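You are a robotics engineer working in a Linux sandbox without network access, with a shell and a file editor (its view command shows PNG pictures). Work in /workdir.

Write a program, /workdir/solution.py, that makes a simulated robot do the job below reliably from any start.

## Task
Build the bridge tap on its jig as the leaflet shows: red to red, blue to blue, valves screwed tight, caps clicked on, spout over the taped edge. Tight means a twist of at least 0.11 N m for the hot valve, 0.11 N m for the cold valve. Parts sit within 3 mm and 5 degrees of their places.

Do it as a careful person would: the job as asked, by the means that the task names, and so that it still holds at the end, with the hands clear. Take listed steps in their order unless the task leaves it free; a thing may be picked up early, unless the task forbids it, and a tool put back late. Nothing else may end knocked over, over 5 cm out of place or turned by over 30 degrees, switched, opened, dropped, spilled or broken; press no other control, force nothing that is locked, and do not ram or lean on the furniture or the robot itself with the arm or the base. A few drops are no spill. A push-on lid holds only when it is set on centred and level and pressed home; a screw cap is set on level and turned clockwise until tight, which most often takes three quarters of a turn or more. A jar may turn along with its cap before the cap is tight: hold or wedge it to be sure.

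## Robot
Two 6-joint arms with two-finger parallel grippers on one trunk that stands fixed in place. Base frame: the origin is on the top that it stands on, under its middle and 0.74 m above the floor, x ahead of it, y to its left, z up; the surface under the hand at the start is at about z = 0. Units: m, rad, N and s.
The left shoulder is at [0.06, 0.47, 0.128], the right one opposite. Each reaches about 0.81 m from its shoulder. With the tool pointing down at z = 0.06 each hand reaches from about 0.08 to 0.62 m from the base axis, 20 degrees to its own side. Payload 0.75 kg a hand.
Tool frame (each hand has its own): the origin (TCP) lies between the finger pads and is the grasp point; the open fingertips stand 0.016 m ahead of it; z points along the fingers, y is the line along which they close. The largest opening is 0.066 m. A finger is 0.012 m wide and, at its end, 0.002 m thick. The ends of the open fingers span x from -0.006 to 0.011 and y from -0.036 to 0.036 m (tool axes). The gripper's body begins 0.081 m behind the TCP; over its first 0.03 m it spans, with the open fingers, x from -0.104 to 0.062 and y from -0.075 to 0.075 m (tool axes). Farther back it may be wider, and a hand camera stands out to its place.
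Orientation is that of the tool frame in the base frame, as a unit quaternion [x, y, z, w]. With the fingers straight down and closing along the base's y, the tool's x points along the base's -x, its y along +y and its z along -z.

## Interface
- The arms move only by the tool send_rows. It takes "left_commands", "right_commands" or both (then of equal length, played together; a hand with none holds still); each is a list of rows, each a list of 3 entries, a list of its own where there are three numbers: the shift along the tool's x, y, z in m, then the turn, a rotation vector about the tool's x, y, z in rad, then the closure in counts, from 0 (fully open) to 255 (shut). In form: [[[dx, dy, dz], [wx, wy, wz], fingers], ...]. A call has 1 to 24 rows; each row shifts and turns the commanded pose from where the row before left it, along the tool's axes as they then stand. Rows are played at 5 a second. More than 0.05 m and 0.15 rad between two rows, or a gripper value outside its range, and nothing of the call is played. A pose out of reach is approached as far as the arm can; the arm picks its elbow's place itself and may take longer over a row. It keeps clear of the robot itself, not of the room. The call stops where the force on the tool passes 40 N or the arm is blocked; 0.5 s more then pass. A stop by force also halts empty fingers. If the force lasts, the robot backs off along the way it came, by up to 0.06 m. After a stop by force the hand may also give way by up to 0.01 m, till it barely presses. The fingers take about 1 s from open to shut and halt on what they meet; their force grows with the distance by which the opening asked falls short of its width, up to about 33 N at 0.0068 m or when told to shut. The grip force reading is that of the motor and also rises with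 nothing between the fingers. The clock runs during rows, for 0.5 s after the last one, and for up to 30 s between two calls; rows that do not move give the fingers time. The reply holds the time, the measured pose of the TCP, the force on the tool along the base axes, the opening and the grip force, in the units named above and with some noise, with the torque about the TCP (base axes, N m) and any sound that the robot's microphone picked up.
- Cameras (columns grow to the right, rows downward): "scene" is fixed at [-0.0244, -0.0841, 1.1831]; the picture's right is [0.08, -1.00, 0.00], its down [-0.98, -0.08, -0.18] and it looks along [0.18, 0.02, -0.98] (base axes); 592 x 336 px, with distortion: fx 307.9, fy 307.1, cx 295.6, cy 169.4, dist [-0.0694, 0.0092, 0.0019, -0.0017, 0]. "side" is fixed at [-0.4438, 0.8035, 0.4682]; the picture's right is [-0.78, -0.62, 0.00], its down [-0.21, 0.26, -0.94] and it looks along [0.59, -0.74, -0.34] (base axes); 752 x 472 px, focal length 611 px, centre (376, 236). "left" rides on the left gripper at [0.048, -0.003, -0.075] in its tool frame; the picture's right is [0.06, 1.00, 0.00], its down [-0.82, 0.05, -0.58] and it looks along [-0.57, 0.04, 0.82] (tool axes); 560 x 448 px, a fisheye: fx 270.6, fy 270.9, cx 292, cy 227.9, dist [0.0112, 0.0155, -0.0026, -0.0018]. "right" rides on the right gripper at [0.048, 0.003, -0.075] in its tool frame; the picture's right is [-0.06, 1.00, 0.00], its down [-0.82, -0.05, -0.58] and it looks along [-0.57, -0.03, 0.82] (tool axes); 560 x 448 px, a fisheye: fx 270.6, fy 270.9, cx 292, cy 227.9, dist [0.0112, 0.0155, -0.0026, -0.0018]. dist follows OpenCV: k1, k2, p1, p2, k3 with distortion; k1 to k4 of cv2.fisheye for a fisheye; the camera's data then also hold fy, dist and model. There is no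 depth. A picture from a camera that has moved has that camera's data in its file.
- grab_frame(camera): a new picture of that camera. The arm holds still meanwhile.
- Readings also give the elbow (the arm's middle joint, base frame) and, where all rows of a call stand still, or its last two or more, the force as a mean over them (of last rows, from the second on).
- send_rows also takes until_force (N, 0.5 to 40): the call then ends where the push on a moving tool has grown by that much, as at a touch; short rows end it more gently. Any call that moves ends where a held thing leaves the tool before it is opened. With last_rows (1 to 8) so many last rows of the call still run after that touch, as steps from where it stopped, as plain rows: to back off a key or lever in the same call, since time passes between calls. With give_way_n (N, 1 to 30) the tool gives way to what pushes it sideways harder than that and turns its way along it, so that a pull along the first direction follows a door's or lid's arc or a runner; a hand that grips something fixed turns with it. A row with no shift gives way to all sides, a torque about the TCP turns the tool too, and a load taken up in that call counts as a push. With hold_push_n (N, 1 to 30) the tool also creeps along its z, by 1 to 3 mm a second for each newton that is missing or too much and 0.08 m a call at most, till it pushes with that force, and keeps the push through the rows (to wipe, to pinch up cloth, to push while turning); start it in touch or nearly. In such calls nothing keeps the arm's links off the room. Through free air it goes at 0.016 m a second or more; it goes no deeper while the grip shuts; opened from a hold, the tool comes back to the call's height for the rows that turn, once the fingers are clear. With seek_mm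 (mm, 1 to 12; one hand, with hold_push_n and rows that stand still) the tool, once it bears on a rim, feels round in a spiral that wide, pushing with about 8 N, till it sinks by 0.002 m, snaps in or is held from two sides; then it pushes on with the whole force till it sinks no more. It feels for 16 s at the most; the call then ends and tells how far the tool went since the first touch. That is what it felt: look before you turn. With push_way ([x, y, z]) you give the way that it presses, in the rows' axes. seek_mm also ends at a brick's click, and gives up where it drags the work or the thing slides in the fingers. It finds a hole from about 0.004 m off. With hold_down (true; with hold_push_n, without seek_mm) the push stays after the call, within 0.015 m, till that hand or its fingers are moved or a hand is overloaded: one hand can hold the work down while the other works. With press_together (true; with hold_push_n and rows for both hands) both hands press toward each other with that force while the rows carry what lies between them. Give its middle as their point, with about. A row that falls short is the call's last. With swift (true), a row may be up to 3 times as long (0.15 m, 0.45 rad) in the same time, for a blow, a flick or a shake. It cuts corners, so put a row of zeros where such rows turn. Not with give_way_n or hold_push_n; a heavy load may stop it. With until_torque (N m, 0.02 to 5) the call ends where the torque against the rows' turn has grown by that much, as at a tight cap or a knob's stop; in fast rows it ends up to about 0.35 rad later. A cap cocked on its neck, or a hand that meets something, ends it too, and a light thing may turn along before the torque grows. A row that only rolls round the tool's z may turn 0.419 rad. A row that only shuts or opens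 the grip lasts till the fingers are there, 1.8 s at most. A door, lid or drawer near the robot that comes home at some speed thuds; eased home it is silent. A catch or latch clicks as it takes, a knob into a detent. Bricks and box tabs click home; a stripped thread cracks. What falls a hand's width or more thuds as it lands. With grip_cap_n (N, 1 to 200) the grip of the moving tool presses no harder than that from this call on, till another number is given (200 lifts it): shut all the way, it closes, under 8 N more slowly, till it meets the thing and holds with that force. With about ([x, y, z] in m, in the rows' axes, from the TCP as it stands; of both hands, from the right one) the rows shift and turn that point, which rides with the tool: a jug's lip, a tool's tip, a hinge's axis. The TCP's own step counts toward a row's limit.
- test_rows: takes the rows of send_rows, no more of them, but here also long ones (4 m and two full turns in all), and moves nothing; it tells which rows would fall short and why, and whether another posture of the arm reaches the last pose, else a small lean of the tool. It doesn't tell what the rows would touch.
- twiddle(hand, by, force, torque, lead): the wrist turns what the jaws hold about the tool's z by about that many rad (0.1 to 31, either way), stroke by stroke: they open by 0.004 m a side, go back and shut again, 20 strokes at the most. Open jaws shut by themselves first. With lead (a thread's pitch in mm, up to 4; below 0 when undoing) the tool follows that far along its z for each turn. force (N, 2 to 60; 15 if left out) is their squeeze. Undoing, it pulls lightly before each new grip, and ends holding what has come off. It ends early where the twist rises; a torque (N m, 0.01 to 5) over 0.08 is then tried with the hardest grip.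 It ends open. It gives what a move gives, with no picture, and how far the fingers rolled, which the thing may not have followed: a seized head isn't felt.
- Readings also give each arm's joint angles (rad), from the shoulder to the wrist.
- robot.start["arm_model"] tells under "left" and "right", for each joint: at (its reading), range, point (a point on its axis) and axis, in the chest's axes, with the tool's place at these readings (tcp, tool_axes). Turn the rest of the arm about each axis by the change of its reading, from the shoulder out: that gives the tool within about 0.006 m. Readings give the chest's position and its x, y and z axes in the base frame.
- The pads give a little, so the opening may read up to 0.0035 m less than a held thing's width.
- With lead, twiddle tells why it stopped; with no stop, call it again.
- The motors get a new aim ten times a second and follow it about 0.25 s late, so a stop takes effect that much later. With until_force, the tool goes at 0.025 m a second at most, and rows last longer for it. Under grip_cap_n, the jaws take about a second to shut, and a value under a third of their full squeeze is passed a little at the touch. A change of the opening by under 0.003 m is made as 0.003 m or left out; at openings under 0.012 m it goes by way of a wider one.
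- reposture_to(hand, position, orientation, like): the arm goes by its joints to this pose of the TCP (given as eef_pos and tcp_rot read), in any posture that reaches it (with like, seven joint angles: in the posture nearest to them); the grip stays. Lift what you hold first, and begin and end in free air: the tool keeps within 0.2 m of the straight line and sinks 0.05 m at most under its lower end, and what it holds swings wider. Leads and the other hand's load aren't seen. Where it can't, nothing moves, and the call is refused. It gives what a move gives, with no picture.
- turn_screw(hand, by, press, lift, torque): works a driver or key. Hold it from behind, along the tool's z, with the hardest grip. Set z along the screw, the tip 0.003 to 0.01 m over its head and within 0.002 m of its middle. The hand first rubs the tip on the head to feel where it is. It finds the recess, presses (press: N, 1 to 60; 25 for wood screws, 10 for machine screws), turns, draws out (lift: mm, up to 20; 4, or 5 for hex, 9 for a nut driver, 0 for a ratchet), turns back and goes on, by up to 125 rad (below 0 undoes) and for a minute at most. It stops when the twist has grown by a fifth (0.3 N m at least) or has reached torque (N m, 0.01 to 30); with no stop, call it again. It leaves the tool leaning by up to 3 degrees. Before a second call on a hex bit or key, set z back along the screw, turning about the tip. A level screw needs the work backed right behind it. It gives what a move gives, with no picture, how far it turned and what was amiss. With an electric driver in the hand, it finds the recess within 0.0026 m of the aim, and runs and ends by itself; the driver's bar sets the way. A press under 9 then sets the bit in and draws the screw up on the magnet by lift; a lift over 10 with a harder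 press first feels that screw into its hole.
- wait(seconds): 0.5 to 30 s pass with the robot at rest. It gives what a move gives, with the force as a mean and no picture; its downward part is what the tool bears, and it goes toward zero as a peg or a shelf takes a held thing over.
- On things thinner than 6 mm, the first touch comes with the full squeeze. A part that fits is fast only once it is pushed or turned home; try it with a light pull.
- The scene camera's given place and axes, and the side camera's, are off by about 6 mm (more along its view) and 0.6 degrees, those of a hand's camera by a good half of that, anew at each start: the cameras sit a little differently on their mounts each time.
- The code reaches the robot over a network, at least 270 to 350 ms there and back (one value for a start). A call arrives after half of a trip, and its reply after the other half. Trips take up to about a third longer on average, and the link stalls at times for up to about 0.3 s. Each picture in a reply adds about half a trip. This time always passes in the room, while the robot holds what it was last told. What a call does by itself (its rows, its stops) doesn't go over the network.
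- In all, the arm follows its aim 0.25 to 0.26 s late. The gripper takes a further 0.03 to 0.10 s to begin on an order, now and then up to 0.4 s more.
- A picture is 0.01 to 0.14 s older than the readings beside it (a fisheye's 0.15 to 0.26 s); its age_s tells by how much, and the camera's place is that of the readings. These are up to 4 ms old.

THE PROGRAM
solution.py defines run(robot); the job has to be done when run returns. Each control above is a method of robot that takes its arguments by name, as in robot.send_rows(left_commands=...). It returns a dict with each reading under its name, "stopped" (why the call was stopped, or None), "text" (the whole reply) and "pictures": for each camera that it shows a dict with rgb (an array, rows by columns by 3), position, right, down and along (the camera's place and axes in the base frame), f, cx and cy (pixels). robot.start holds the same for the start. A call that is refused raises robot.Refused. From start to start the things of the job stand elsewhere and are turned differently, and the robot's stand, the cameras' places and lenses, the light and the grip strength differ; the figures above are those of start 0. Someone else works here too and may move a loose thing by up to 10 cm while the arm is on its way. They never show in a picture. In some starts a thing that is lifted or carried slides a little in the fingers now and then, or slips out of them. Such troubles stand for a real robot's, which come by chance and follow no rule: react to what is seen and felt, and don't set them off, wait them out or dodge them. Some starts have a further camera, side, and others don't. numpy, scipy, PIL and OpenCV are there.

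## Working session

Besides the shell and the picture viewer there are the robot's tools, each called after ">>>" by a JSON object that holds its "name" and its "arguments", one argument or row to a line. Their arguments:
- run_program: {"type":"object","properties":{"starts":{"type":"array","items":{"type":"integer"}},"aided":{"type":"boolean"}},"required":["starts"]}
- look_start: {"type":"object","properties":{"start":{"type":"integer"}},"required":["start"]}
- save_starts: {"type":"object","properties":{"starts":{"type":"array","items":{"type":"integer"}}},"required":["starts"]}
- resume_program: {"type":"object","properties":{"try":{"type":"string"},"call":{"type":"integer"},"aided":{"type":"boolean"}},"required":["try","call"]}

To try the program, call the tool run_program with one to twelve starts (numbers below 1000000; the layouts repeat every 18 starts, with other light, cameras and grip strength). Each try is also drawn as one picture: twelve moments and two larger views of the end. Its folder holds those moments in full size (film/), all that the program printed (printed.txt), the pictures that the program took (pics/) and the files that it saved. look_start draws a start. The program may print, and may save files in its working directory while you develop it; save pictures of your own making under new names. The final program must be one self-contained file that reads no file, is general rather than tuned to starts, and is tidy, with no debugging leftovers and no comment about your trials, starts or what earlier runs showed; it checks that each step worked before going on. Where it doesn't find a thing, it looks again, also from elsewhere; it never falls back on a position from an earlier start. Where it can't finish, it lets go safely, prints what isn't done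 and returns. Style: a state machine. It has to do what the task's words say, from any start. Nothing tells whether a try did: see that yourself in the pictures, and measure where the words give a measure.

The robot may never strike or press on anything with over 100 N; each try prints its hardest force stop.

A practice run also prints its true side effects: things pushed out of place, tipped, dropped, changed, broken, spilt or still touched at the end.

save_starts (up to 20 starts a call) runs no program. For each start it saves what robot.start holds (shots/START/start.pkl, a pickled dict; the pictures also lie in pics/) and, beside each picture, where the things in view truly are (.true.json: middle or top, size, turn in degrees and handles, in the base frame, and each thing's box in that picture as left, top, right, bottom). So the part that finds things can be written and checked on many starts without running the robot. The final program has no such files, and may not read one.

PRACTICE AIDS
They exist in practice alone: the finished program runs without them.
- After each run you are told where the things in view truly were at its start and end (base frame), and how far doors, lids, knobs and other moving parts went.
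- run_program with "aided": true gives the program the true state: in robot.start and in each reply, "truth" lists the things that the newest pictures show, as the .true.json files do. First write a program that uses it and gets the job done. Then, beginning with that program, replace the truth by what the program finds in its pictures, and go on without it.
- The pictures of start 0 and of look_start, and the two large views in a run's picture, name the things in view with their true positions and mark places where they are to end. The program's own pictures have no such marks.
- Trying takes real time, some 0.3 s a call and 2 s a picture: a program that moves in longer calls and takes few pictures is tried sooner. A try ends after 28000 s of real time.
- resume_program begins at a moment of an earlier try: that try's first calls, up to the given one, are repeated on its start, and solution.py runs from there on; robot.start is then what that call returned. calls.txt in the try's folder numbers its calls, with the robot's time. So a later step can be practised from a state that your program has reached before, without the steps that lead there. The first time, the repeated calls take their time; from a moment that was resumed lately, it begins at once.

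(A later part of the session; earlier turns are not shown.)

```bash
cd /workdir; cat src/k_job.py
```

```text
# ---------------------------------------------------------------- the job, as a state machine

JIG_VIEWS = [(-0.03, 0.12, 0.26, -60, 10, 0), (0.02, 0.17, 0.25, -60, 10, -65), (-0.08, 0.06, 0.25, -60, 15, -100),
             (-0.05, 0.0, 0.2, -20, 35, 0), (0.03, 0.03, 0.2, -70, 40, -10), (0.0, 0.07, 0.2, -100, 30, 20),
             (0.02, 0.12, 0.25, -70, 0, 50), (-0.1, 0.15, 0.25, -50, -5, 0)]
HOVER = 0.025
THREAD = 6 * np.pi
STROKE = 5 * np.pi / 3
TIGHT = 0.26
WRENCH_OPENING = 0.036
ROUGH, LEVEL, FINE = (1.0, 3.0, 2.0, 3.0), (1.0, 0.8, 2.0, 3.0), (0.4, 2.0, 1.0, 1.5)
PATIENCE = 6
PROBES = [(0, 0), (0, 0), (1, 0), (-1, 0), (0, 1), (0, -1)]


class Job:
    """Each state is a method that does one thing, checks it and gives the next state."""

    def __init__(self, robot):
        self.robot, self.room = robot, Room()
        self.room.put("table", TABLE_PIECES)
        self.room.put("fixtures", FIXED_PIECES)
        self.hands = [Hand(robot, side, self.room) for side in ("left", "right")]
        for hand in self.hands:
            self.room.put(hand, FOOT_PIECES, frame(hand.linkage.shoulder))
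        self.steps, self.parts, self.furniture = leaflet_steps(), [], {}
        self.hand, self.step = self.hands[0], self.steps[0]
        self.jig = self.move = self.held = self.seat = self.aim = self.unseen = self.near = None
        self.probes, self.second_look = [], False

    def run(self, state=None):
        state = state or self.prepare
        while state:
            try:
                state = state()
            except Trouble as trouble:
                state = self.recover if self.count(trouble) else self.give_up

    def count(self, trouble):
        print(f"{self.step.name}: {trouble}")
        self.step.troubles += 1
        return self.step.troubles < PATIENCE

    # ---- what is known

    @property
    def part(self):
        return self.step.part

    def place(self, part, pose):
        part.pose = pose
        self.room.put(part, part.kind.pieces, pose)

    def forget(self, part):
        self.parts.remove(part)
        self.room.drop(part)

    def seated(self):
        return [step.part for step in self.steps if step.done]

    def loose(self, step):
        """The loose parts that would do for a step, the surest first, and how many such steps are left."""
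        wanted = (step.kind, step.colour)
        parts = [part for part in self.parts if (part.kind, part.colour) == wanted and part not in self.seated()]
        return (sorted(parts, key=lambda part: -part.merit),
                sum((other.kind, other.colour) == wanted and not other.done for other in self.steps))

    def all_known(self):
        return all(len(parts) >= count for parts, count in map(self.loose, self.steps))

    def hosts(self):
        return ["jig"] + [part for part in self.seated() if part.kind is BODY or over(part.pose, self.jig @ self.step.seat)]

    def assembly(self):
        shape = JIG
        for part in self.seated():
            shape = shape.joined(part.kind.shape, inverse(self.jig) @ part.pose)
        return shape

    # ---- moving the hands

    def park(self, hand):
        goal = tool_pose((0.28, np.sign(hand.linkage.shoulder[1]) * 0.52, 0.3), 0)
        if length(hand.pose[:3, 3] - goal[:3, 3]) > 0.03:
            hand.travel(goal, rest=0)

    def use(self, hand):
        for other in self.hands:
            if other is not hand:
                self.park(other)
        self.hand = hand
        return hand

    def look_at(self, point, distance, slant=0.0, without=()):
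        """Brings a hand's camera to where it sees a point; after a trouble the choice of the place varies."""
        chance = np.random.default_rng(self.step.troubles)
        choices = [(price + 0.4 * (hand is not self.hand) + min(self.step.troubles, 1) * chance.random(), hand, pose)
                   for each in self.hands for price, hand, pose in viewpoints(each, point, distance, slant, ["table", *without])]
        for _, hand, pose in sorted(choices, key=lambda choice: choice[0])[:6]:
            if self.use(hand).way_to(pose):
                if hand.closure:
                    hand.set_opening(FULL_OPENING)
                hand.travel(pose)
                return True
        return False

    # ---- states: getting to know the table

    def prepare(self):
        for hand in self.hands:
            self.park(hand)
        view = View(self.robot.grab_frame(camera="scene")["pictures"]["scene"])
        for name, (shape, middle, spots, yaws, pieces) in FURNITURE.items():
            self.furniture[name], score = find_furniture(view, shape, middle, spots, yaws)
            self.room.put(name, pieces, self.furniture[name])
        spout = Part(SPOUT, None)
        self.parts = [spout]
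        self.place(spout, self.furniture["parts board"] @ SPOUT_ON_BOARD)
        return self.calibrate

    def calibrate(self):
        calibration = Calibration(self.hands, self.furniture["jig"])
        for hand in self.hands:
            self.use(hand)
            side = np.sign(hand.linkage.shoulder[1])
            for x, y, z, yaw, tilt, roll in JIG_VIEWS:
                pose = tool_pose(apply(calibration.jig, (x, side * y, z)), side * yaw * DEG, tilt * DEG, side * roll * DEG)
                if hand.way_to(pose):
                    hand.travel(pose)
                    view = hand.look()
                    if len(calibration.mounts[hand]) < 2:
                        calibration.add_fingers(hand, view)
                    calibration.add_jig(hand, view, JIG)
        if min(map(len, calibration.sightings.values())) < 4:
            raise Trouble("the hands' cameras do not find the jig")
        self.jig = calibration.jig
        correction = self.jig @ inverse(self.furniture["jig"])
        for name, pose in self.furniture.items():
            self.furniture[name] = correction @ pose
            self.room.put(name, FURNITURE[name][-1], self.furniture[name])
        for part in self.parts:
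            self.place(part, correction @ part.pose)
        return self.start_search()

    def start_search(self, near=None):
        self.unseen, self.near = table_spots(self.hands), near
        return self.search

    def search(self):
        """Looks at one more stretch of the table, near where a part was lost first, till all the parts are known."""
        if self.all_known() or not len(self.unseen):
            return self.choose
        spots = self.unseen
        apart = np.linalg.norm(spots[:, None] - spots, axis=2)
        worth = np.ones(len(spots)) if self.near is None else np.exp(-np.linalg.norm((spots - self.near)[:, :2], axis=1) / 0.08)
        best = (np.exp(-(apart / 0.13) ** 4) @ worth).argmax()
        left = apart[best] > 0.03
        if self.look_at(spots[best] + 0.01 * UP, 0.3):
            view = self.hand.look()
            clear = shown(view, self.room, spots, ["table"])
            self.take_stock(view, spots[clear])
            left &= ~clear
        self.unseen = spots[left]
        return self.search

    # ---- states: fetching a part

    def choose(self):
        left = [step for step in self.steps if not step.done]
        if not left:
            return self.finish
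        self.step = left[0]
        parts, count = self.loose(self.step)
        self.step.part = max(parts[:count], key=lambda part: part.pose[1, 3], default=None)
        if self.part is None:
            raise Trouble("the part is not to be seen")
        return self.plan

    def plan(self):
        self.move = plan_move(self.hands, self.part, self.jig @ self.step.seat, self.step.entry, self.hosts())
        return self.approach

    def approach(self):
        hand, part = self.use(self.move.hand), self.part
        hand.set_opening(self.move.opening)
        hand.travel(part.pose @ self.move.grip @ shift(z=-STAND_OFF))
        pose, fit = sight_resting(hand.look(), part)
        if fit.score < 0.68 * part.kind.clarity:
            raise Trouble("the part is not where it was")
        self.place(part, pose)
        return self.grasp

    def grasp(self):
        hand, part, seat = self.hand, self.part, self.jig @ self.step.seat
        goal = part.pose @ self.move.grip
        hand.glide(goal @ shift(z=-0.021), 0.01)
        hand.settle(goal @ shift(z=-0.021), PINCH, ROUGH, 2)
        hand.glide(shift(z=0.001) @ goal, 0.007)
        if length(hand.settle(goal, PINCH, LEVEL, 3)) > 0.005:
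            raise Trouble("the fingers do not get round the part")
        self.held = inverse(hand.pose) @ part.pose
        self.held[1, 3] -= apply(self.held, UP * self.move.pinch.height)[1]
        hand.set_opening(0)
        self.check_grip()
        self.room.drop(part)
        self.hold(self.held)
        rise = seat[2, 3] + self.step.entry + HOVER - part.pose[2, 3] if over(part.pose, seat) else 0.042
        hand.glide(shift(z=rise) @ hand.pose, 0.012, rest=0)
        self.check_grip()
        return self.bring if self.move.final else self.set_down

    def gripping(self):
        return self.hand.closure == 255 and -5 * MM < self.hand.opening - self.move.pinch.width < 3.5 * MM

    def check_grip(self):
        if not self.gripping():
            raise Trouble("the part is not between the fingers")

    def hold(self, held):
        balls = self.part.kind.balls
        self.held, self.hand.load = held, [np.column_stack([apply(held, balls[:, :3]), balls[:, 3]])]

    def look_at_held(self):
        self.check_grip()
        view = self.hand.look()
        held, fit = sight_held(view, self.hand, self.part.kind, self.held, [(self.assembly(), inverse(view.pose) @ self.jig)])
        if fit.score < 0.55 * self.part.kind.clarity:
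            raise Trouble("the part has shifted in the fingers")
        self.hold(held)
        return view

    def goal_tool(self, goal):
        """The tool's pose that has the held part at a goal, turned as planned as far as the part's symmetry allows."""
        spin, period = spin_of(self.move.goal_grip @ self.held), self.part.kind.symmetry
        return goal @ about_z(np.round(spin / period) * period if period else spin) @ inverse(self.held)

    def set_down(self):
        hand = self.hand
        hand.travel(shift(z=0.03) @ self.goal_tool(self.move.goal))
        self.look_at_held()
        goal = self.goal_tool(self.move.goal)
        hand.glide(shift(z=0.008) @ goal, 0.01)
        hand.settle(goal, PINCH, (4.0, 0.8, 2.0, 5.0), 3)
        self.let_go()
        self.place(self.part, self.move.goal @ about_z(spin_of(inverse(self.move.goal) @ self.part.pose)))
        return self.plan

    def let_go(self):
        hand = self.hand
        self.place(self.part, hand.pose @ self.held)
        hand.load = []
        hand.set_opening(self.move.goal_opening)
        hand.back_off(STAND_OFF)

    # ---- states: putting a part on

    def bring(self):
        hand, step = self.hand, self.step
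        hand.travel(shift(z=step.entry + HOVER) @ self.goal_tool(self.jig @ step.seat))
        self.probes, hand.sounds = list(PROBES), []
        return self.align

    def align(self):
        hand, step = self.hand, self.step
        view = self.look_at_held()
        screens = [(step.kind.shape, inverse(hand.mount) @ self.held)]
        self.seat = sight_assembly(view, self.assembly(), self.jig, self.jig @ step.seat, screens)[0] @ step.seat
        x, y = self.probes.pop(0)
        ahead = unit((hand.pose[:3, 0] + hand.pose[:3, 2]) * [1, 1, 0])
        self.aim = frame(MM * (x * ahead + y * np.cross(UP, ahead))) @ self.goal_tool(self.seat)
        hand.glide(shift(z=step.entry + 0.007) @ self.aim, 0.008)
        hand.settle(shift(z=step.entry + 0.004) @ self.aim, self.held[:3, 3], FINE, 6)
        return self.enter

    def height(self):
        """How far the held part's foot is above its seat."""
        return (self.hand.pose @ self.held)[2, 3] - self.seat[2, 3]

    def entered(self):
        return self.height() < self.step.entry - 0.0035

    def enter(self):
        hand, step = self.hand, self.step
        for depth in (0.007, 0.006):
            hand.settle(shift(z=step.entry - depth) @ self.aim, self.held[:3, 3], FINE, 1)
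            if self.entered():
                break
        else:
            if step.kind is not CAP:
                hand.press(8, seek_mm=3)
        self.look_at_held()
        upright = angle_between((hand.pose @ self.held)[:3, 2], UP) < 5 * DEG or self.height() < step.entry - 0.009
        return self.insert if self.entered() and upright or self.clicked() else self.withdraw

    def withdraw(self):
        self.check_grip()
        self.hand.glide(shift(z=self.step.entry + HOVER - self.height()) @ self.hand.pose, 0.008)
        if not self.probes:
            raise Trouble("the part does not go on")
        return self.align

    def insert(self):
        hand, step = self.hand, self.step
        self.aim, stride = self.goal_tool(self.seat), 0.009
        while self.height() > step.rest + 0.005:
            before = self.height()
            hand.glide(shift(z=max(before - stride, step.rest + 0.001)) @ self.aim, 0.006)
            stride = 0.016
            if self.height() > before - 0.002:
                break
        for force in (12, 21, 29) if step.kind is CAP else (5, 12):
            if self.clicked():
                break
            hand.press(force)
            if step.kind is not CAP and self.height() < step.rest + 0.002:
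                break
        self.look_at_held()
        if self.height() > max(step.rest + 0.0035, min(step.entry - 0.012, 0.012)) and not self.clicked():
            return self.withdraw
        if step.kind in (HANDLE, SPOUT):
            hand.settle(shift(z=self.height()) @ self.goal_tool(self.seat), self.held[:3, 3], (1.0, 2.0, 2.0, 0.7), 2)
        self.let_go()
        step.fast = self.clicked()
        return self.check

    def clicked(self):
        return self.step.kind is CAP and any("snap" in sound or "click" in sound for sound in self.hand.sounds)

    def click(self):
        """Presses a cap home with the shut fingers."""
        top = apply(self.jig @ self.step.seat, UP * CAP.height)
        hand, goal, way_out = plan_descent(self.hands, top + 0.022 * UP, 0)
        self.use(hand).set_opening(0)
        hand.travel(way_out @ goal)
        goal = frame(self.drift(self.jig @ self.step.seat) - goal[:3, :3] @ (PINCH * [1, 0, 0])) @ goal
        hand.glide(shift(z=0.004) @ goal, 0.012)
        hand.settle(goal, PINCH, LEVEL, 3)
        hand.sounds = []
        for force in (6, 20, 30, 30):
            if not self.clicked():
                hand.press(force)
        self.step.fast = self.clicked()
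        hand.glide(shift(z=0.006) @ goal, 0.012, rest=0)
        hand.glide(way_out @ goal, 0.012)
        hand.set_opening(WRENCH_OPENING)
        if not self.step.fast:
            raise Trouble("the cap does not click")
        return self.check

    def drift(self, seat):
        """How far a seat lies, as seen from here, from where it is taken to be."""
        view = self.hand.look()
        screens = [(self.part.kind.shape, inverse(view.pose) @ self.part.pose)]
        jig = sight_assembly(view, self.assembly(), self.jig, seat, screens)[0]
        return (jig @ inverse(self.jig) @ seat - seat)[:3, 3]

    def screw(self):
        seat = self.jig @ self.step.seat
        place = apply(seat, (0, 0, 0.035))
        hand, goal, way_out = plan_descent(self.hands, place, WRENCH_OPENING)
        self.use(hand).set_opening(WRENCH_OPENING)
        hand.travel(way_out @ goal)
        goal = frame(self.drift(seat)) @ goal
        hand.glide(shift(z=0.006) @ goal, 0.012)

        def rolled():
            return spin_of(inverse(goal) @ hand.pose)

        turned, start = 0.0, -STROKE / 2
        for _ in range(9):
            hand.roll(start - rolled(), 0.41)
            hand.settle(goal @ about_z(rolled()), (0, 0, 0.012), (0.7, 0.8, 1.0, 20), 3)
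            hand.set_opening(0)
            if not 0.016 < hand.opening < 0.024:
                raise Trouble("the fingers do not find the valve's flats")
            on_flats, before = hand.opening < 0.0195, rolled()
            quick = float(np.clip(THREAD - 2.5 - turned, 0, STROKE / 2 - before))
            stop = hand.roll(quick, 0.41, until_torque=0.08) or hand.roll(STROKE / 2 - before - quick, 0.08, until_torque=0.08)
            turned += rolled() - before
            tight = bool(stop) and on_flats and self.tighten()
            flats = rolled()
            hand.set_opening(WRENCH_OPENING)
            if tight:
                break
            start = -STROKE / 2 + (flats + (not on_flats) * np.pi / 6 + STROKE / 2 + 0.15) % (np.pi / 3) - 0.15
        else:
            raise Trouble("the valve does not come tight")
        self.step.fast = True
        self.place(self.part, seat @ about_z(heading(hand.pose) + np.pi / 2 - heading(seat)))
        hand.roll(-rolled(), 0.41)
        hand.glide(shift(z=0.006) @ goal, 0.012, rest=0)
        hand.glide(way_out @ goal, 0.012)
        return self.check

    def tighten(self):
        """Turns on by small steps; tells whether the twist has risen to well over what counts as tight."""
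        hand, twists = self.hand, [0.0]
        for count in range(12):
            hand.roll(0.035, 0.035)
            twists.append(hand.read("wrist_torque")[2])
            if min(twists[-2:]) > TIGHT - 0.04 and max(twists) > TIGHT + 0.02 or twists[-1] > TIGHT + 0.08:
                return True
            if count > 3 and max(twists[-2:]) < 0.1:
                break
        return False

    def check(self):
        """Measures how the part sits on its seat."""
        step, kind = self.step, self.step.kind
        view, assembly = self.hand.look(), self.assembly()
        seat = self.jig @ step.seat
        seat = seat if kind.symmetry else seat @ about_z(heading(self.part.pose) - heading(seat))
        jig, fit = sight_assembly(view, assembly, self.jig, seat, [(kind.shape, inverse(view.pose) @ seat)])
        there = jig @ inverse(self.jig) @ seat
        pose, fit = sight_seated(view, kind, there, np.arange(0, step.entry + 0.004, 0.007), [(assembly, fit.pose)])
        self.offset = offset = twist_of(inverse(there) @ pose)
        found, rise, spin = fit.score > 0.6 * kind.clarity, offset[2], wrap(offset[5], kind.symmetry or 2 * np.pi)
        if found:
            self.place(self.part, seat @ shift(z=max(rise, 0) * (rise > 2 * MM)) @ about_z(spin))
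            if kind in (VALVE, CAP) and not step.fast and rise < step.rest + 0.004:
                return self.screw if kind is VALVE else self.click
            if rise < 2 * MM and length(offset[3:5]) < 4.5 * DEG and (kind is not SPOUT or abs(spin) < 3.2 * DEG):
                step.done, self.second_look = True, False
                return self.choose
        self.second_look = not self.second_look
        if self.second_look:
            return self.revisit
        if not found:
            return self.lose()
        step.fast = False
        return self.plan if self.count("the part does not sit right") else self.give_up

    def revisit(self):
        if not self.look_at(apply(self.jig @ self.step.seat, self.step.kind.middle / 2), 0.17, 40 * DEG, [self.part, *self.hosts()]):
            raise Trouble("no camera gets a view of the seat")
        return self.check

    # ---- states: after a trouble, and at the end

    def lose(self):
        part, self.step.part, self.step.fast = self.part, None, False
        if part:
            self.forget(part)
        return self.start_search(part and part.middle)

    def recover(self):
        hand = self.hand
        if self.jig is None:
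            return self.prepare
        if hand.load and self.gripping():
            hand.back_off(0.02, UP)
            return self.bring if self.move.final else self.set_down
        if hand.load:
            self.place(self.part, hand.pose @ self.held)
            hand.load = []
        if hand.closure == 255:
            hand.set_opening(self.move.opening)
        hand.back_off(STAND_OFF)
        return self.revisit if self.part and over(self.part.pose, self.jig @ self.step.seat, 0.025) else self.lose()

    def give_up(self):
        print("Not done: " + ", ".join(step.name for step in self.steps if not step.done))
        return self.finish

    def finish(self):
        for hand in self.hands:
            try:
                self.park(hand)
            except Trouble as trouble:
                print(trouble)


def run(robot):
    Job(robot).run()
```

```bash
cd /workdir; for f in dev/mk.sh dev/aided.py dev/devlog.py dev/truthy.py dev/fake.py dev/lib.py dev/util.py dev/d1.py dev/d7.py dev/d8.py dev/d9.py dev/surveys.py dev/show.py dev/calls.py dev/sub.py; do echo "#### $f"; cat $f; done
```

```text
#### dev/mk.sh
#!/bin/bash
cd /workdir; cat src/[a-z]_*.py dev/devlog.py dev/truthy.py dev/$1 > solution.py; python3 -m py_compile solution.py
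#### dev/aided.py
class DevJob(Job):
    def calibrate(self):
        r = super().calibrate(); self.count_views = 0
        say('jig', self.jig[:3, 3] * 1e3, *[h.errors * 1e3 for h in self.hands]); say('furniture', {k: (v[:2, 3] * 1e3, round(heading(v) / DEG)) for k, v in self.furniture.items()})
        return r
    def all_known(self): return super().all_known() and self.count_views >= 9
    def take_stock(self, view, spots):
        self.count_views += 1; view.entry.update(spots=spots, room=dict((k, v) for k, v in self.room.things.items() if isinstance(k, str)), furniture=dict(self.furniture))
        say(f'  #{LOG[-1]["n"]} view {self.hand.side} at', view.pose[:3, 3] * 1e3, 'shows', len(spots), 'of', len(self.unseen))
        T = [t for t in self.robot.truth if t['name'] in KINDS and t['foot_top_z'][0] < 0.02 and len(spots) and np.linalg.norm(spots[:, :2] - t['centre'][:2], axis=1).min() < 0.02]
        for t, p in zip(T, true_parts(T)):
            if not any(o.kind is p.kind and length(o.middle - p.middle) < 0.015 for o in self.parts):
                self.parts.append(p); self.place(p, p.pose)
                if self.near is not None: say('  SEARCH', t['name'], t['centre'], t['foot_top_z'], t['yaw'], t['tilt'])
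    def enter(self):
        r = super().enter(); say('  entered', r.__name__, 'depth %.1f' % ((self.step.entry - self.height()) * 1e3), 'lean %.1f' % (angle_between((self.hand.pose @ self.held)[:3, 2], UP) / DEG)); return r
    def let_go(self):
        if self.move.final: say('  foot-seat', twist_of(inverse(self.seat) @ self.hand.pose @ self.held)[:3] * 1e3, 'lean %.1f' % (angle_between((self.hand.pose @ self.held)[:3, 2], UP) / DEG))
        super().let_go()
    def tighten(self):
        n = len(LOG); r = super().tighten(); say('  TIGHTEN', r, [e['r'][self.hand.side + '_wrist_torque'][2] for e in LOG[n:]], self.hand.opening); return r
    def count(self, trouble):
        say('  TROUBLE', trouble); return super().count(trouble)
    def check(self):
        s = self.part.pose; k = self.part.kind; r = super().check()
        c = min(self.robot.truth, key=lambda t: (KINDS.get(t['name']) is not k, length(np.array(t['centre'][:2]) - s[:2, 3])))
        say('  TRUTH', c['name'], np.array(c['centre']) * 1e3, c['foot_top_z'], 'yaw', c['yaw'], 'tilt', c['tilt'], 'seen', self.offset * U6, r.__name__)
        return r
def run(robot):
    job = resume(robot) if SNAP else DevJob(Spy(robot)); spy_states(job, [s for s in STATES if hasattr(job, s)])
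    try: job.run(getattr(job, SNAP[0])) if SNAP else job.run()
    except Exception as e: say(traceback.format_exc()[-700:]); print('ENDED', job.robot.tag, repr(e))
    dump(jig=job.jig)
#### dev/devlog.py


import pickle, time, traceback
np.set_printoptions(precision=1, suppress=True, linewidth=200)
LOG = []
U6 = np.array([1e3] * 3 + [1 / DEG] * 3)
class Spy:
    def __init__(self, robot):
        self._r = robot; self.start = robot.start; self.Refused = robot.Refused; self.truth = robot.start.get('truth'); self.n = 0; self.t = 0; self.tag = ''
    def __getattr__(self, name):
        def f(**kw):
            r = getattr(self._r, name)(**kw); self.n += 1; self.t = r.get('time', self.t)
            if r.get('truth'): self.truth = r['truth']
            if name == 'grab_frame':
                p = dict(r['pictures'][kw['camera']]); p['png'] = cv2.imencode('.png', p.pop('rgb'))[1].tobytes()
                LOG.append(dict(n=self.n, kind='pic', cam=kw['camera'], pic=p, truth=r.get('truth'), tag=self.tag, fits=[]))
            else:
                LOG.append(dict(n=self.n, kind=name, kw=kw, tag=self.tag, truth=[{k: t.get(k) for k in ('name', 'centre', 'yaw', 'tilt', 'foot_top_z')} for t in r.get('truth') or []], r={k: v for k, v in r.items() if k not in ('pictures', 'truth')}))
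                h = kw.get('hand') or ('left' if 'left_commands' in kw else 'right')
                extra = [l for l in r['text'].split('\n') if not l.startswith(('time', 'left_', 'right_', 'chest')) and 'joints allow' not in l]
                opts = {k: (np.round(v, 2).tolist() if k != 'hand' else v) for k, v in kw.items() if not k.endswith('commands') and k != 'push_way'}
                if extra or r['stopped'] or 'hold_push_n' in kw: say(f'  #{self.n} {opts} {extra} F={r[h + "_contact_force"]} w={r[h + "_grip_width"]} z={r[h + "_eef_pos"][2]}'.replace('; the commanded pose is now the measured one', ''))
            return r
        return f
LINES = []
def say(*a): LINES.append(' '.join(map(str, a)))
_look = Hand.look
def _spy_look(self):
    v = _look(self); LOG[-1].update(pose=v.pose.copy(), joints=v.joints, opening=v.opening, mount=self.mount, errors=self.errors.copy()); v.entry = LOG[-1]; return v
Hand.look = _spy_look
_search = search_shape
def search_shape(view, shape, guess, doubt, radius, starts=None, screens=()):
    f = _search(view, shape, guess, doubt, radius, starts, screens)
    name = next((k.name for k in PINCHES if k.shape is shape), 'assembly')
    d = (view.pose @ f.pose)[:3, 3] - (view.pose @ guess)[:3, 3]
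    if hasattr(view, 'entry'): view.entry['fits'].append(dict(name=name, pose=f.pose, guess=guess, score=f.score, doubt=doubt))
    say(f'  #{LOG[-1]["n"]} fit {name} {f.score:.2f} n={f.count} sur={f.surprise:.1f} d={d * 1e3} r={turn_vector((view.pose @ f.pose @ inverse(view.pose @ guess))[:3, :3]) / DEG}')
    return f
_settle = Hand.settle
def _spy_settle(self, goal, point, tolerance, tries=4):
    n = len(LOG); r0 = apply(self.pose, point) - apply(goal, point); r = _settle(self, goal, point, tolerance, tries)
    say(f'  settle {len(LOG) - n}x', r0 * 1e3, -r * 1e3, turn_vector(self.pose[:3, :3] @ goal[:3, :3].T) / DEG); return r
Hand.settle = _spy_settle
def spy_states(job, names):
    for name in names:
        def wrap_state(f=getattr(job, name), name=name):
            def g():
                job.robot.tag = name + ':' + (job.step.name if job.step else ''); n = len(LINES); say(f'[{job.robot.n} t={job.robot.t:.0f}] {job.robot.tag}')
                SNAPS[job.robot.n] = (name, snapshot(job)); r = f()
                if name == 'plan': m = job.move; say(f'  {m.hand.side} tilt {angle_between(m.grip[:3, 2], -UP) / DEG:.0f}{"f" if m.grip[2, 0] > 0.01 else ""} price {m.price:.1f} final {m.final} w {m.pinch.width * 1e3:.0f}+{(m.opening - m.pinch.width) * 1e3:.0f}')
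                if name == 'grasp': say(f'  width {job.hand.opening * 1e3:.1f} F {job.hand.read("contact_force")}')
                if len(LINES) == n + 1: LINES.pop()
                return r
            g.__name__ = name; return g
        setattr(job, name, wrap_state())
def dump(**extra):
    pickle.dump(dict(log=LOG, snaps=SNAPS, **extra), open('log.pkl', 'wb')); open('trace.txt', 'w').write('\n'.join(LINES) + '\n')
STATES = 'prepare calibrate search choose plan approach grasp set_down bring align enter withdraw insert screw click check revisit recover inspect nudge give_up finish'.split()
import io, base64
SNAPS = {}; SNAP = None
class _P(pickle.Pickler):
    def persistent_id(self, o):
        if isinstance(o, Kind): return ('kind', o.name)
        if isinstance(o, Spy): return ('robot', '')
        if isinstance(o, Pinch): return next(('pinch', k.name, v.index(o)) for k, v in PINCHES.items() if o in v)
        if isinstance(o, type) and globals().get(o.__name__) is o and o.__module__ == Kind.__module__: return ('class', o.__name__)
def snapshot(job):
    d = {k: v for k, v in job.__dict__.items() if not callable(v)}; b = io.BytesIO(); _P(b).dump(d); return b.getvalue()
def unsnap(data, spy):
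    class U(pickle.Unpickler):
        def persistent_load(self, p): return next(k if p[0] == 'kind' else PINCHES[k][p[2]] for k in PINCHES if k.name == p[1]) if p[0] in ('kind', 'pinch') else spy if p[0] == 'robot' else globals()[p[1]]
    return U(io.BytesIO(data)).load()
def resume(robot):
    spy = Spy(robot); spy.n = SNAP[2]; job = DevJob.__new__(DevJob); job.__dict__.update(unsnap(base64.b64decode(SNAP[1]), spy)); return job
#### dev/truthy.py
KINDS = {'tap body': BODY, 'base flange': FLANGE, 'valve shroud': SHROUD, 'cross handle': HANDLE, 'bearing ring': RING, 'swan-neck spout': SPOUT, 'hot valve': VALVE, 'cold valve': VALVE, 'red index cap': CAP, 'blue index cap': CAP}
def true_parts(T):
    out = []
    for t in T:
        k = KINDS.get(t['name']); F = shift(*t['centre'][:2]) @ about_z(t['yaw'] * DEG)
        if k is None: continue
        colour = 'red' if t['name'][:3] in ('hot', 'red') else 'blue' if t['name'][:4] in ('cold', 'blue') else None
        if k is BODY: F = F @ about_z(np.pi / 2)
        if k is VALVE: F = F @ shift(-0.031, 0, 0.0095) @ about_y(np.pi / 2)
        if k is SPOUT: F = F @ shift(0, 0.058, 0.0205) @ about_z(-np.pi / 2) @ about_y(3 * DEG)
        out.append(Part(k, F, colour))
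    return out
def true_room(room, T):
    for t in T:
        F = shift(*t['centre'][:2]) @ about_z(t['yaw'] * DEG)
        if t['name'] == 'leaflet': room.put('leaflet', LEAFLET_PIECES, F @ about_z(np.pi / 2) @ shift(-0.097))
        if t['name'] == 'parts board': room.put('parts board', PARTS_BOARD_PIECES, F)
#### dev/fake.py
"""a kinematic stand-in for catching plain errors before a real run"""
import pickle,json,glob,sys,numpy as np,time
from scipy.spatial.transform import Rotation as Ro
G={'__name__':'sol'};exec(compile(open('/workdir/solution.py').read(),'solution.py','exec'),G)
class Fake:
    class Refused(Exception): pass
    def __init__(s,n):
        s.start=pickle.load(open(f'/workdir/shots/{n}/start.pkl','rb'));T={}
        for f in glob.glob(f'/workdir/shots/{n}/pics/*.true.json'):
            j=json.load(open(f))
            for t in (j if isinstance(j,list) else j['things']): T[(t['name'],tuple(t['centre']))]=t
        s.start['truth']=list(T.values());s.r=dict(s.start,stopped=None,pictures={});s.T={};s.M={};s.L={};s.turned=0
        for h in('left','right'):
            s.L[h]=G['Linkage'](s.start['arm_model'][h],np.array(s.start['chest position']))
            s.T[h]=A=s.L[h].forward(np.delete(s.r[h+'_joint angles'],2))
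            p=s.start['pictures'][h];C=np.eye(4);C[:3,:3]=np.array([p['right'],p['down'],p['along']]).T;C[:3,3]=p['position'];s.M[h]=np.linalg.inv(A)@C
        s.q={h:s.L[h].solve(s.T[h]) for h in s.T}
    def send_rows(s,**k):
        job=JOB[0];stop=None;s.r.pop('heard',None)
        for h in('left','right'):
            assert len(k.get(h+'_commands',[]))<=24
            for a,b,c in k.get(h+'_commands',[]):
                assert np.linalg.norm(a)<=0.05 and (np.linalg.norm(b)<=0.15 or (abs(b[2])<=0.419 and not any(a) and not any(b[:2])))
                D=np.eye(4);D[:3,:3]=Ro.from_rotvec(b).as_matrix();D[:3,3]=a;s.T[h]=s.T[h]@D;s.r['time']+=0.2
                q=s.L[h].solve(s.T[h]);P=next(x for x in job.hands if x.side==h).play;s.q[h]=np.clip(s.q[h],q-P,q+P)
                screwing=job.robot.tag.startswith('screw');s.turned*=screwing
                s.r[h+'_grip_width']=0.066*(1-c/255) if c<255 or job.robot.tag.startswith('click') else 0.0182 if screwing else job.move.pinch.width
                if screwing and c==255: s.turned+=b[2]
                s.r[h+'_wrist_torque']=[0,0,0.3*(s.turned>19)]
                if s.turned>19 and 'until_torque' in k: stop='torque';break
            if 'hold_push_n' in k and job.part.kind.name=='index cap': s.r['heard']='snap'
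            if 'hold_push_n' in k and h+'_commands' in k and job.robot.tag.startswith('insert'): s.T[h]=G['shift'](z=job.step.rest-job.height())@s.L[h].forward(s.q[h]);s.q[h]=s.L[h].solve(s.T[h])
            A=s.L[h].forward(s.q[h]);s.r[h+'_eef_pos']=A[:3,3].tolist();s.r[h+'_joint angles']=np.insert(s.q[h],2,0).tolist()
        return dict(s.r,stopped=stop)
    def wait(s,**k): return dict(s.r)
    def grab_frame(s,camera):
        p=dict(s.start['pictures'][camera])
        if camera in s.T:
            C=s.L[camera].forward(s.q[camera])@s.M[camera];p.update(position=C[:3,3].tolist(),right=C[:3,0].tolist(),down=C[:3,1].tolist(),along=C[:3,2].tolist())
        return dict(pictures={camera:p},truth=s.start['truth'])
JOB=[];_i=G['Job'].__init__
def init(self,robot): JOB.append(self);_i(self,robot)
G['Job'].__init__=init
G['_search']=lambda view,shape,guess,*a,**k:G['Fit'](guess,0.8,100)
G['Calibration'].add_fingers=lambda *a:None
G['Calibration'].add_jig=lambda s,h,*a:s.sightings[h].append(0)
G['sight_seated']=lambda v,k,seat,*a:(seat,G['Fit'](seat,0.8,100))
if __name__=='__main__':
    import os;os.chdir('/tmp');t=time.time();G['run'](Fake(int(sys.argv[1])));print('cpu %.0f'%(time.time()-t))
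#### dev/lib.py
import glob as _g
for _f in sorted(_g.glob('/workdir/src/[a-z]_*.py')):
    exec(compile(open(_f).read(),_f,'exec'),globals())
from util import *
import time
np.set_printoptions(precision=3,suppress=True,linewidth=200)
def overlay(view,items,k=3,box=None,gamma=0.8,pad=14):
    cs=[Contour(view,it[0],it[1],it[2] if len(it)>2 else ()) for it in items]
    if box is None:
        a=np.vstack([c.pixels for c in cs]+[np.zeros((0,2))])
        if not len(a): a=np.array([[280,200.]])
        box=[*(a.min(0)-pad).clip(0).astype(int),*(a.max(0)+pad).astype(int)]
    x0,y0,x1,y1=box
    im=zoom((255*(view.rgb[y0:y1,x0:x1]/255.)**gamma).astype(np.uint8),k)
    for c in cs:
        for p in c.pixels:
            q=((p-[x0,y0]+0.5)*k-0.5)
            cv2.circle(im,(int(round(q[0])),int(round(q[1]))),1 if k>2 else 0,(0,255,0),-1)
    return im
def dark_mask(v):
    g=cv2.GaussianBlur(v.rgb,(0,0),1.5).astype(float);m=(g.max(2)<85)&(g.max(2)-g.min(2)<22)
    m=cv2.morphologyEx(m.astype(np.uint8),cv2.MORPH_OPEN,np.ones((7,7),np.uint8))
    n,lab=cv2.connectedComponents(m);keep=np.unique(lab[-60:][m[-60:]>0])
    m=np.isin(lab,keep)
    v.usable&=cv2.dilate(m.astype(np.uint8),np.ones((7,7),np.uint8))==0
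def refine_dims(build,D,obs,free,iters=4,reach=2.0,prior=2.0,verbose=True):
    """obs: list of dict(view,pose,doubt,guess[,screens]); joint Gauss-Newton with poses eliminated"""
    D=np.array(D,float);D0=D.copy()
    for it in range(iters):
        S=build(D);Sd=[]
        for j in free:
            E=D.copy();E[j]+=0.002;Sd.append(build(E))
        H=np.eye(len(free))/prior**2;g=-(D-D0)[free]/prior**2;sc=[]
        for o in obs:
            v=o['view'];f=fit_shape(v,S,o['guess'],o['doubt'],start=o['pose'],reaches=(reach,1.5),screens=o.get('screens',()));o['pose']=X=f.pose;o['fit']=f;sc.append(f.score)
            eye=inverse(X)[:3,3];rows=S.edges(eye);c=Contour(v,S,X,o.get('screens',()))
            if len(c.points)<12: continue
            idx=[np.abs(rows[:,:3]-p).sum(1).argmin() for p in c.points]
            off,lev=c.nearest_edges(v,reach);seen=apply(X,c.points)
            slope=np.stack([((v.project(seen+1e-5*a)-c.pixels)*c.normals).sum(1)/1e-5 for a in X[:3,:3].T],1)
            Jp=np.hstack([slope,np.cross(c.points,slope)]);Jd=[]
            for s2 in Sd:
                r2=s2.edges(eye)
                Jd.append(((r2[idx,:3]-c.points)*slope).sum(1)/0.002 if len(r2)==len(rows) else np.zeros(len(idx)))
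            Jd=np.array(Jd).T
            w=c.weights*lev/(1+(off/(0.5*reach))**2)**2
            P=np.linalg.inv(o['doubt']);st=twist_of(inverse(o['guess'])@X)
            A=(Jp.T*w)@Jp+P;B=(Jp.T*w)@Jd;gp=(Jp.T*w)@off-P@st
            H+=(Jd.T*w)@Jd-B.T@np.linalg.solve(A,B);g+=(Jd.T*w)@off-B.T@np.linalg.solve(A,gp)
        D[free]+=1.4*np.linalg.solve(H,g)
        if verbose and (it in(0,iters-2,iters-1)): print(np.round(D,2).tolist(),'score %.3f'%np.mean(sc))
    if verbose: print(' sd',np.round(np.sqrt(np.diag(np.linalg.inv(H))),2).tolist())
    return D
def V(e):
    p=dict(e['pic']);p['rgb']=cv2.imdecode(np.frombuffer(p['png'],np.uint8),1);v=View(p);v.pose=e.get('pose',v.told);v.entry=e
    v.screens=[(finger_shape(e['opening']-0.0004),inverse(e['mount']))] if 'mount' in e else []
    return v
import os,json
if os.path.exists('/workdir/my/a.png'): os.remove('/workdir/my/a.png')
def shot_truth(n):
    T={}
    for f in _g.glob(f'/workdir/shots/{n%18}/pics/*.true.json'):
        j=json.load(open(f))
        for t in (j if isinstance(j,list) else j['things']): T[(t['name'],tuple(t['centre']))]=t
    return list(T.values())
#### dev/util.py
import cv2,numpy as np,pickle,glob
def load(run): return pickle.load(open(glob.glob(f'/workdir/runs/{run:03d}_*/log.pkl')[0],'rb'))
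def tile(ims,n,name='a'):
    h=max(i.shape[0] for i in ims);w=max(i.shape[1] for i in ims)
    ims=[np.pad(i,((0,h-i.shape[0]),(0,w-i.shape[1]),(0,0))) for i in ims]
    while len(ims)%n: ims.append(np.zeros_like(ims[0]))
    cv2.imwrite(f'/workdir/my/{name}.png',np.vstack([np.hstack(ims[i:i+n]) for i in range(0,len(ims),n)])[:,:,::-1])
def zoom(im,k): return cv2.resize(np.ascontiguousarray(im),None,fx=k,fy=k,interpolation=cv2.INTER_CUBIC)
def project(pic,P,pos=None,R=None):
    if pos is None: pos=np.array(pic['position']);R=np.array([pic['right'],pic['down'],pic['along']]).T
    c=(np.atleast_2d(P)-pos)@R
    m=pic.get('model');fy=pic.get('fy',pic['f'])
    if m=='fisheye':
        r=np.hypot(c[:,0],c[:,1]);t=np.arctan2(r,c[:,2]);k=pic['dist'];t2=t*t
        s=t*(1+t2*(k[0]+t2*(k[1]+t2*(k[2]+t2*k[3]))))/np.maximum(r,1e-9);x,y=c[:,0]*s,c[:,1]*s
    else:
        x,y=c[:,0]/c[:,2],c[:,1]/c[:,2]
        if m=='radial':
            k1,k2,p1,p2,k3=pic['dist'];r2=x*x+y*y;g=1+r2*(k1+r2*(k2+r2*k3))
            x,y=x*g+2*p1*x*y+p2*(r2+2*x*x),y*g+p1*(r2+2*y*y)+2*p2*x*y
    return np.stack([pic['f']*x+pic['cx'],fy*y+pic['cy']],1)
def loadrun(run,s): return pickle.load(open(f'/workdir/runs/{run:03d}_start{s}/log.pkl','rb'))
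def plane_view(pic,O,ex,ey,w,h,res,pos=None,R=None,grid=0.01):
    a,b=np.meshgrid((np.arange(w)-w/2)*res,(np.arange(h)-h/2)*res)
    P=np.array(O)+a.reshape(-1,1)*np.array(ex)+b.reshape(-1,1)*np.array(ey)
    u=project(pic,P,pos,R).reshape(h,w,2).astype(np.float32)
    im=cv2.remap(pic['rgb'],u[...,0],u[...,1],cv2.INTER_CUBIC)
    if grid:
        for k in range(-40,41):
            x=int(round(w/2+k*grid/res));y=int(round(h/2+k*grid/res));c=(0,255,0) if k%5==0 else (0,120,255)
            if 0<=x<w: im[::(2 if k%5==0 else 6),x]=c
            if 0<=y<h: im[y,::(2 if k%5==0 else 6)]=c
    return im
#### dev/d1.py
import sys; sys.path.insert(0,'/workdir/dev')
from lib import *
exec(open('/workdir/dev/truthy.py').read())
def VV(e):
    v=V(e); blank=np.zeros(v.usable.shape,np.uint8)
    if 'mount' in e:
        for sign in (1,-1):
            corners=np.array([(x,sign*(y+e['opening']/MM/2),z) for x,z in FINGER_ROOT for y in (2,17,32,50)])
            cv2.fillConvexPoly(blank,cv2.convexHull(np.rint(v.project(apply(inverse(e['mount']),corners*MM))).astype(np.int32)),1)
    v.usable&=blank==0
    return v
if __name__=='__main__':
    S=[e for e in pickle.load(open('/workdir/dev/surveys.pkl','rb')) if 'spots' in e]
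    rows=[];bg=[]
    for e in S:
        v=VV(e);sp=e['spots']
        if not len(sp): continue
        R=np.max(v.responses,axis=0)
        out=[]
        for k in (0.5,0.7,0.85):
            b=cv2.blur((R>k).astype(np.float32),(21,21))
            out.append(v.sample(b,v.project(apply(inverse(v.pose),sp+0.008*UP))[None])[0])
        out=np.array(out).T
        far=np.ones(len(sp),bool)
        for t in e['truth']:
            d=np.linalg.norm(sp[:,:2]-t['centre'][:2],axis=1)
            far&=d>0.06
            if t['name'] in KINDS and t['foot_top_z'][1]<0.03 and d.min()<0.0145: rows.append((t['name'],e['run'],e['n'],*out[d<0.03].max(0)))
        bg.append(out[far])
    bg=np.vstack(bg);print(len(rows),np.percentile(bg,[50,75,90,95],axis=0))
    for n in KINDS:
        a=np.array([r[3:] for r in rows if r[0]==n])
        if len(a): print(n,len(a),a.min(0),np.median(a,0))
#### dev/d7.py
import sys; sys.path.insert(0,'/workdir/dev')
from d1 import *
SMALL=[FLANGE,VALVE,SHROUD,HANDLE,CAP,RING]
def judge(p,T):
    for t in T:
        if KINDS.get(t['name']) is p.kind and length(p.middle[:2]-t['centre'][:2])<0.02:
            q=true_parts([t])[0]
            if q.colour==p.colour and (p.kind is VALVE or abs(lean_of(p.pose)/DEG-t['tilt'])<30): return t
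if __name__=='__main__':
    S=[e for e in pickle.load(open('/workdir/dev/surveys.pkl','rb')) if 'spots' in e][int(sys.argv[1])::2]
    out=[];t0=time.time()
    for e in S:
        v=VV(e);sp=e['spots']
        if not len(sp): continue
        body=[true_parts([t])[0] for t in shot_truth(int(e['run'].split('start')[1])) if t['name']=='tap body'][0]
        room=Room();room.put('b',BODY.pieces,body.pose)
        if e['n']<100: sp=sp[in_the_open(room,sp+0.01*UP,v.pose[:3,3],())]
        ps=find_parts(v,sp,SMALL,'top' in sys.argv);got=[]
        for p in ps:
            t=judge(p,e['truth']);got.append(t);out.append((e['run'],e['n'],p.kind.name,round(lean_of(p.pose)/DEG),p.colour,round(p.merit,2),'ok' if t else 'FALSE',p.pose))
        for t in e['truth']:
            if t['name'] in KINDS and t['foot_top_z'][1]<0.03 and len(sp) and np.linalg.norm(sp[:,:2]-t['centre'][:2],axis=1).min()<0.0145 and not any(t is g for g in got): out.append((e['run'],e['n'],t['name'],0,None,0,'MISS',None))
    print((time.time()-t0)/len(S));pickle.dump(out,open(f'/tmp/d7_{sys.argv[1]}.pkl','wb'))
#### dev/d8.py
import pickle,numpy as np
R=sum((pickle.load(open(f'/tmp/d7_{i}.pkl','rb')) for i in (0,1)),[])
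for k in sorted({r[2] for r in R if r[6]=='ok'}): print(k,sorted(r[5] for r in R if r[6]=='ok' and r[2]==k)[:6],np.median([r[5] for r in R if r[6]=='ok' and r[2]==k]))
B=[r for r in sorted(R,key=lambda r:-r[5]) if r[6]!='ok'];print(len(B))
for r in B[:25]+[r for r in B[25:] if r[6]=='MISS']: print(r[:7])
#### dev/d9.py
import sys; sys.path.insert(0,'/workdir/dev')
from d1 import *
KN={k.name:k for k in PINCHES}
S={(e['run'],e['n']):e for e in pickle.load(open('/workdir/dev/surveys.pkl','rb')) if 'spots' in e}
R=sum((pickle.load(open(f'/tmp/d7_{i}.pkl','rb')) for i in (0,1)),[])
ims=[]
for r in [r for r in sorted(R,key=lambda r:-r[5]) if r[6]!='ok' or r[5]<0.7][:32]:
    e=S[r[:2]];v=VV(e)
    if r[6]=='MISS':
        t=min([t for t in e['truth'] if t['name']==r[2]],key=lambda t:np.linalg.norm(e['spots'][:,:2]-t['centre'][:2],axis=1).min());p=v.pixels_of(np.array(t['centre'])).astype(int);it=[]
    else: g=inverse(v.pose)@r[7];k=KN[r[2]];p=v.project(apply(g,k.middle)).astype(int);it=[(k.shape,g)]
    im=overlay(v,it,3,[max(p[0]-36,0),max(p[1]-36,0),p[0]+36,p[1]+36]);cv2.putText(im,f"{r[6]} {r[2][-6:]} {r[3]} {r[5]}",(3,14),0,0.5,(255,255,0),1);ims.append(im)
tile(ims,8)
#### dev/surveys.py
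import sys,glob; sys.path.insert(0,'/workdir/dev')
from lib import *
out=[]
for f in sorted(glob.glob('/workdir/runs/01[3-9]_*/log.pkl')+glob.glob('/workdir/runs/0[2-9]?_*/log.pkl')):
    L=pickle.load(open(f,'rb'))['log']; name=f.split('/')[-2]
    for e in L:
        if e['kind']=='pic' and ('spots' in e or e['cam']=='scene' or e['tag'].startswith('approach')):
            e=dict(e); e['run']=name; e.pop('fits',None) if 'spots' in e else 0; out.append(e)
pickle.dump(out,open('/workdir/dev/surveys.pkl','wb')); print(len(out))
#### dev/show.py
import sys; sys.path.insert(0,'/workdir/dev')
from lib import *
KN={k.name:k for k in PINCHES}
def show(run,s,ns,k=2,full=False,cols=4):
    L=loadrun(run,s)['log'];ims=[]
    for e in L:
        if e['n'] in ns and e['kind']=='pic':
            v=V(e);items=[(KN[f['name']].shape,f['pose']) for f in e['fits'] if f['name'] in KN][:1]
            im=v.rgb.copy() if full or not items else overlay(v,items,k,pad=45)
            im=np.ascontiguousarray(im);cv2.putText(im,f"{s}#{e['n']}",(3,14),0,0.5,(255,255,0),1);ims.append(im)
    return ims
if __name__=='__main__':
    run=int(sys.argv[1]);ims=[];full='full' in sys.argv;cols=next((int(a[1:]) for a in sys.argv if a[0]=='c'),4);k=next((float(a[1:]) for a in sys.argv if a[0]=='k'),2)
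    for a in sys.argv[2:]:
        if ':' in a:
            s,ns=a.split(':');ims+=show(run,int(s),[int(n) for n in ns.split(',')],k,full)
    tile(ims,cols)
#### dev/calls.py
import sys; sys.path.insert(0,'/workdir/dev')
from util import *
run,s,a,b=map(int,sys.argv[1:5]);name=sys.argv[5] if len(sys.argv)>5 else None
L=loadrun(run,s)['log'];last={}
for e in L:
    T=[t for t in e['truth'] or [] if name and name in t['name']]
    if a<=e['n']<=b:
        ts=[(*[round(c*1e3) for c in t['centre']],t['yaw'],t['tilt']) for t in T]
        if e['kind']=='pic': print(e['n'],'pic',e['cam'],ts);continue
        kw=e['kw'];h='left' if 'left_commands' in kw else 'right';r=e['r'];rows=kw.get(h+'_commands',[[0,0,0]])
        print(e['n'],e['tag'][:6],h[0],len(rows),'c',rows[-1][2],[round(x*1e3,1) for x in r[h+'_eef_pos']],'F',r[h+'_contact_force'],'w',round(r[h+'_grip_width']*1e3,1),r[h+'_gripper_force'],r.get('heard') or '',(r['stopped'] or '')[:60],ts)
#### dev/sub.py
def sub(p,*pairs):
    p='/workdir/'+p;s=open(p).read()
    for a,b in pairs:
        assert s.count(a)==1,(p,a,s.count(a)); s=s.replace(a,b)
    open(p,'w').write(s)
```

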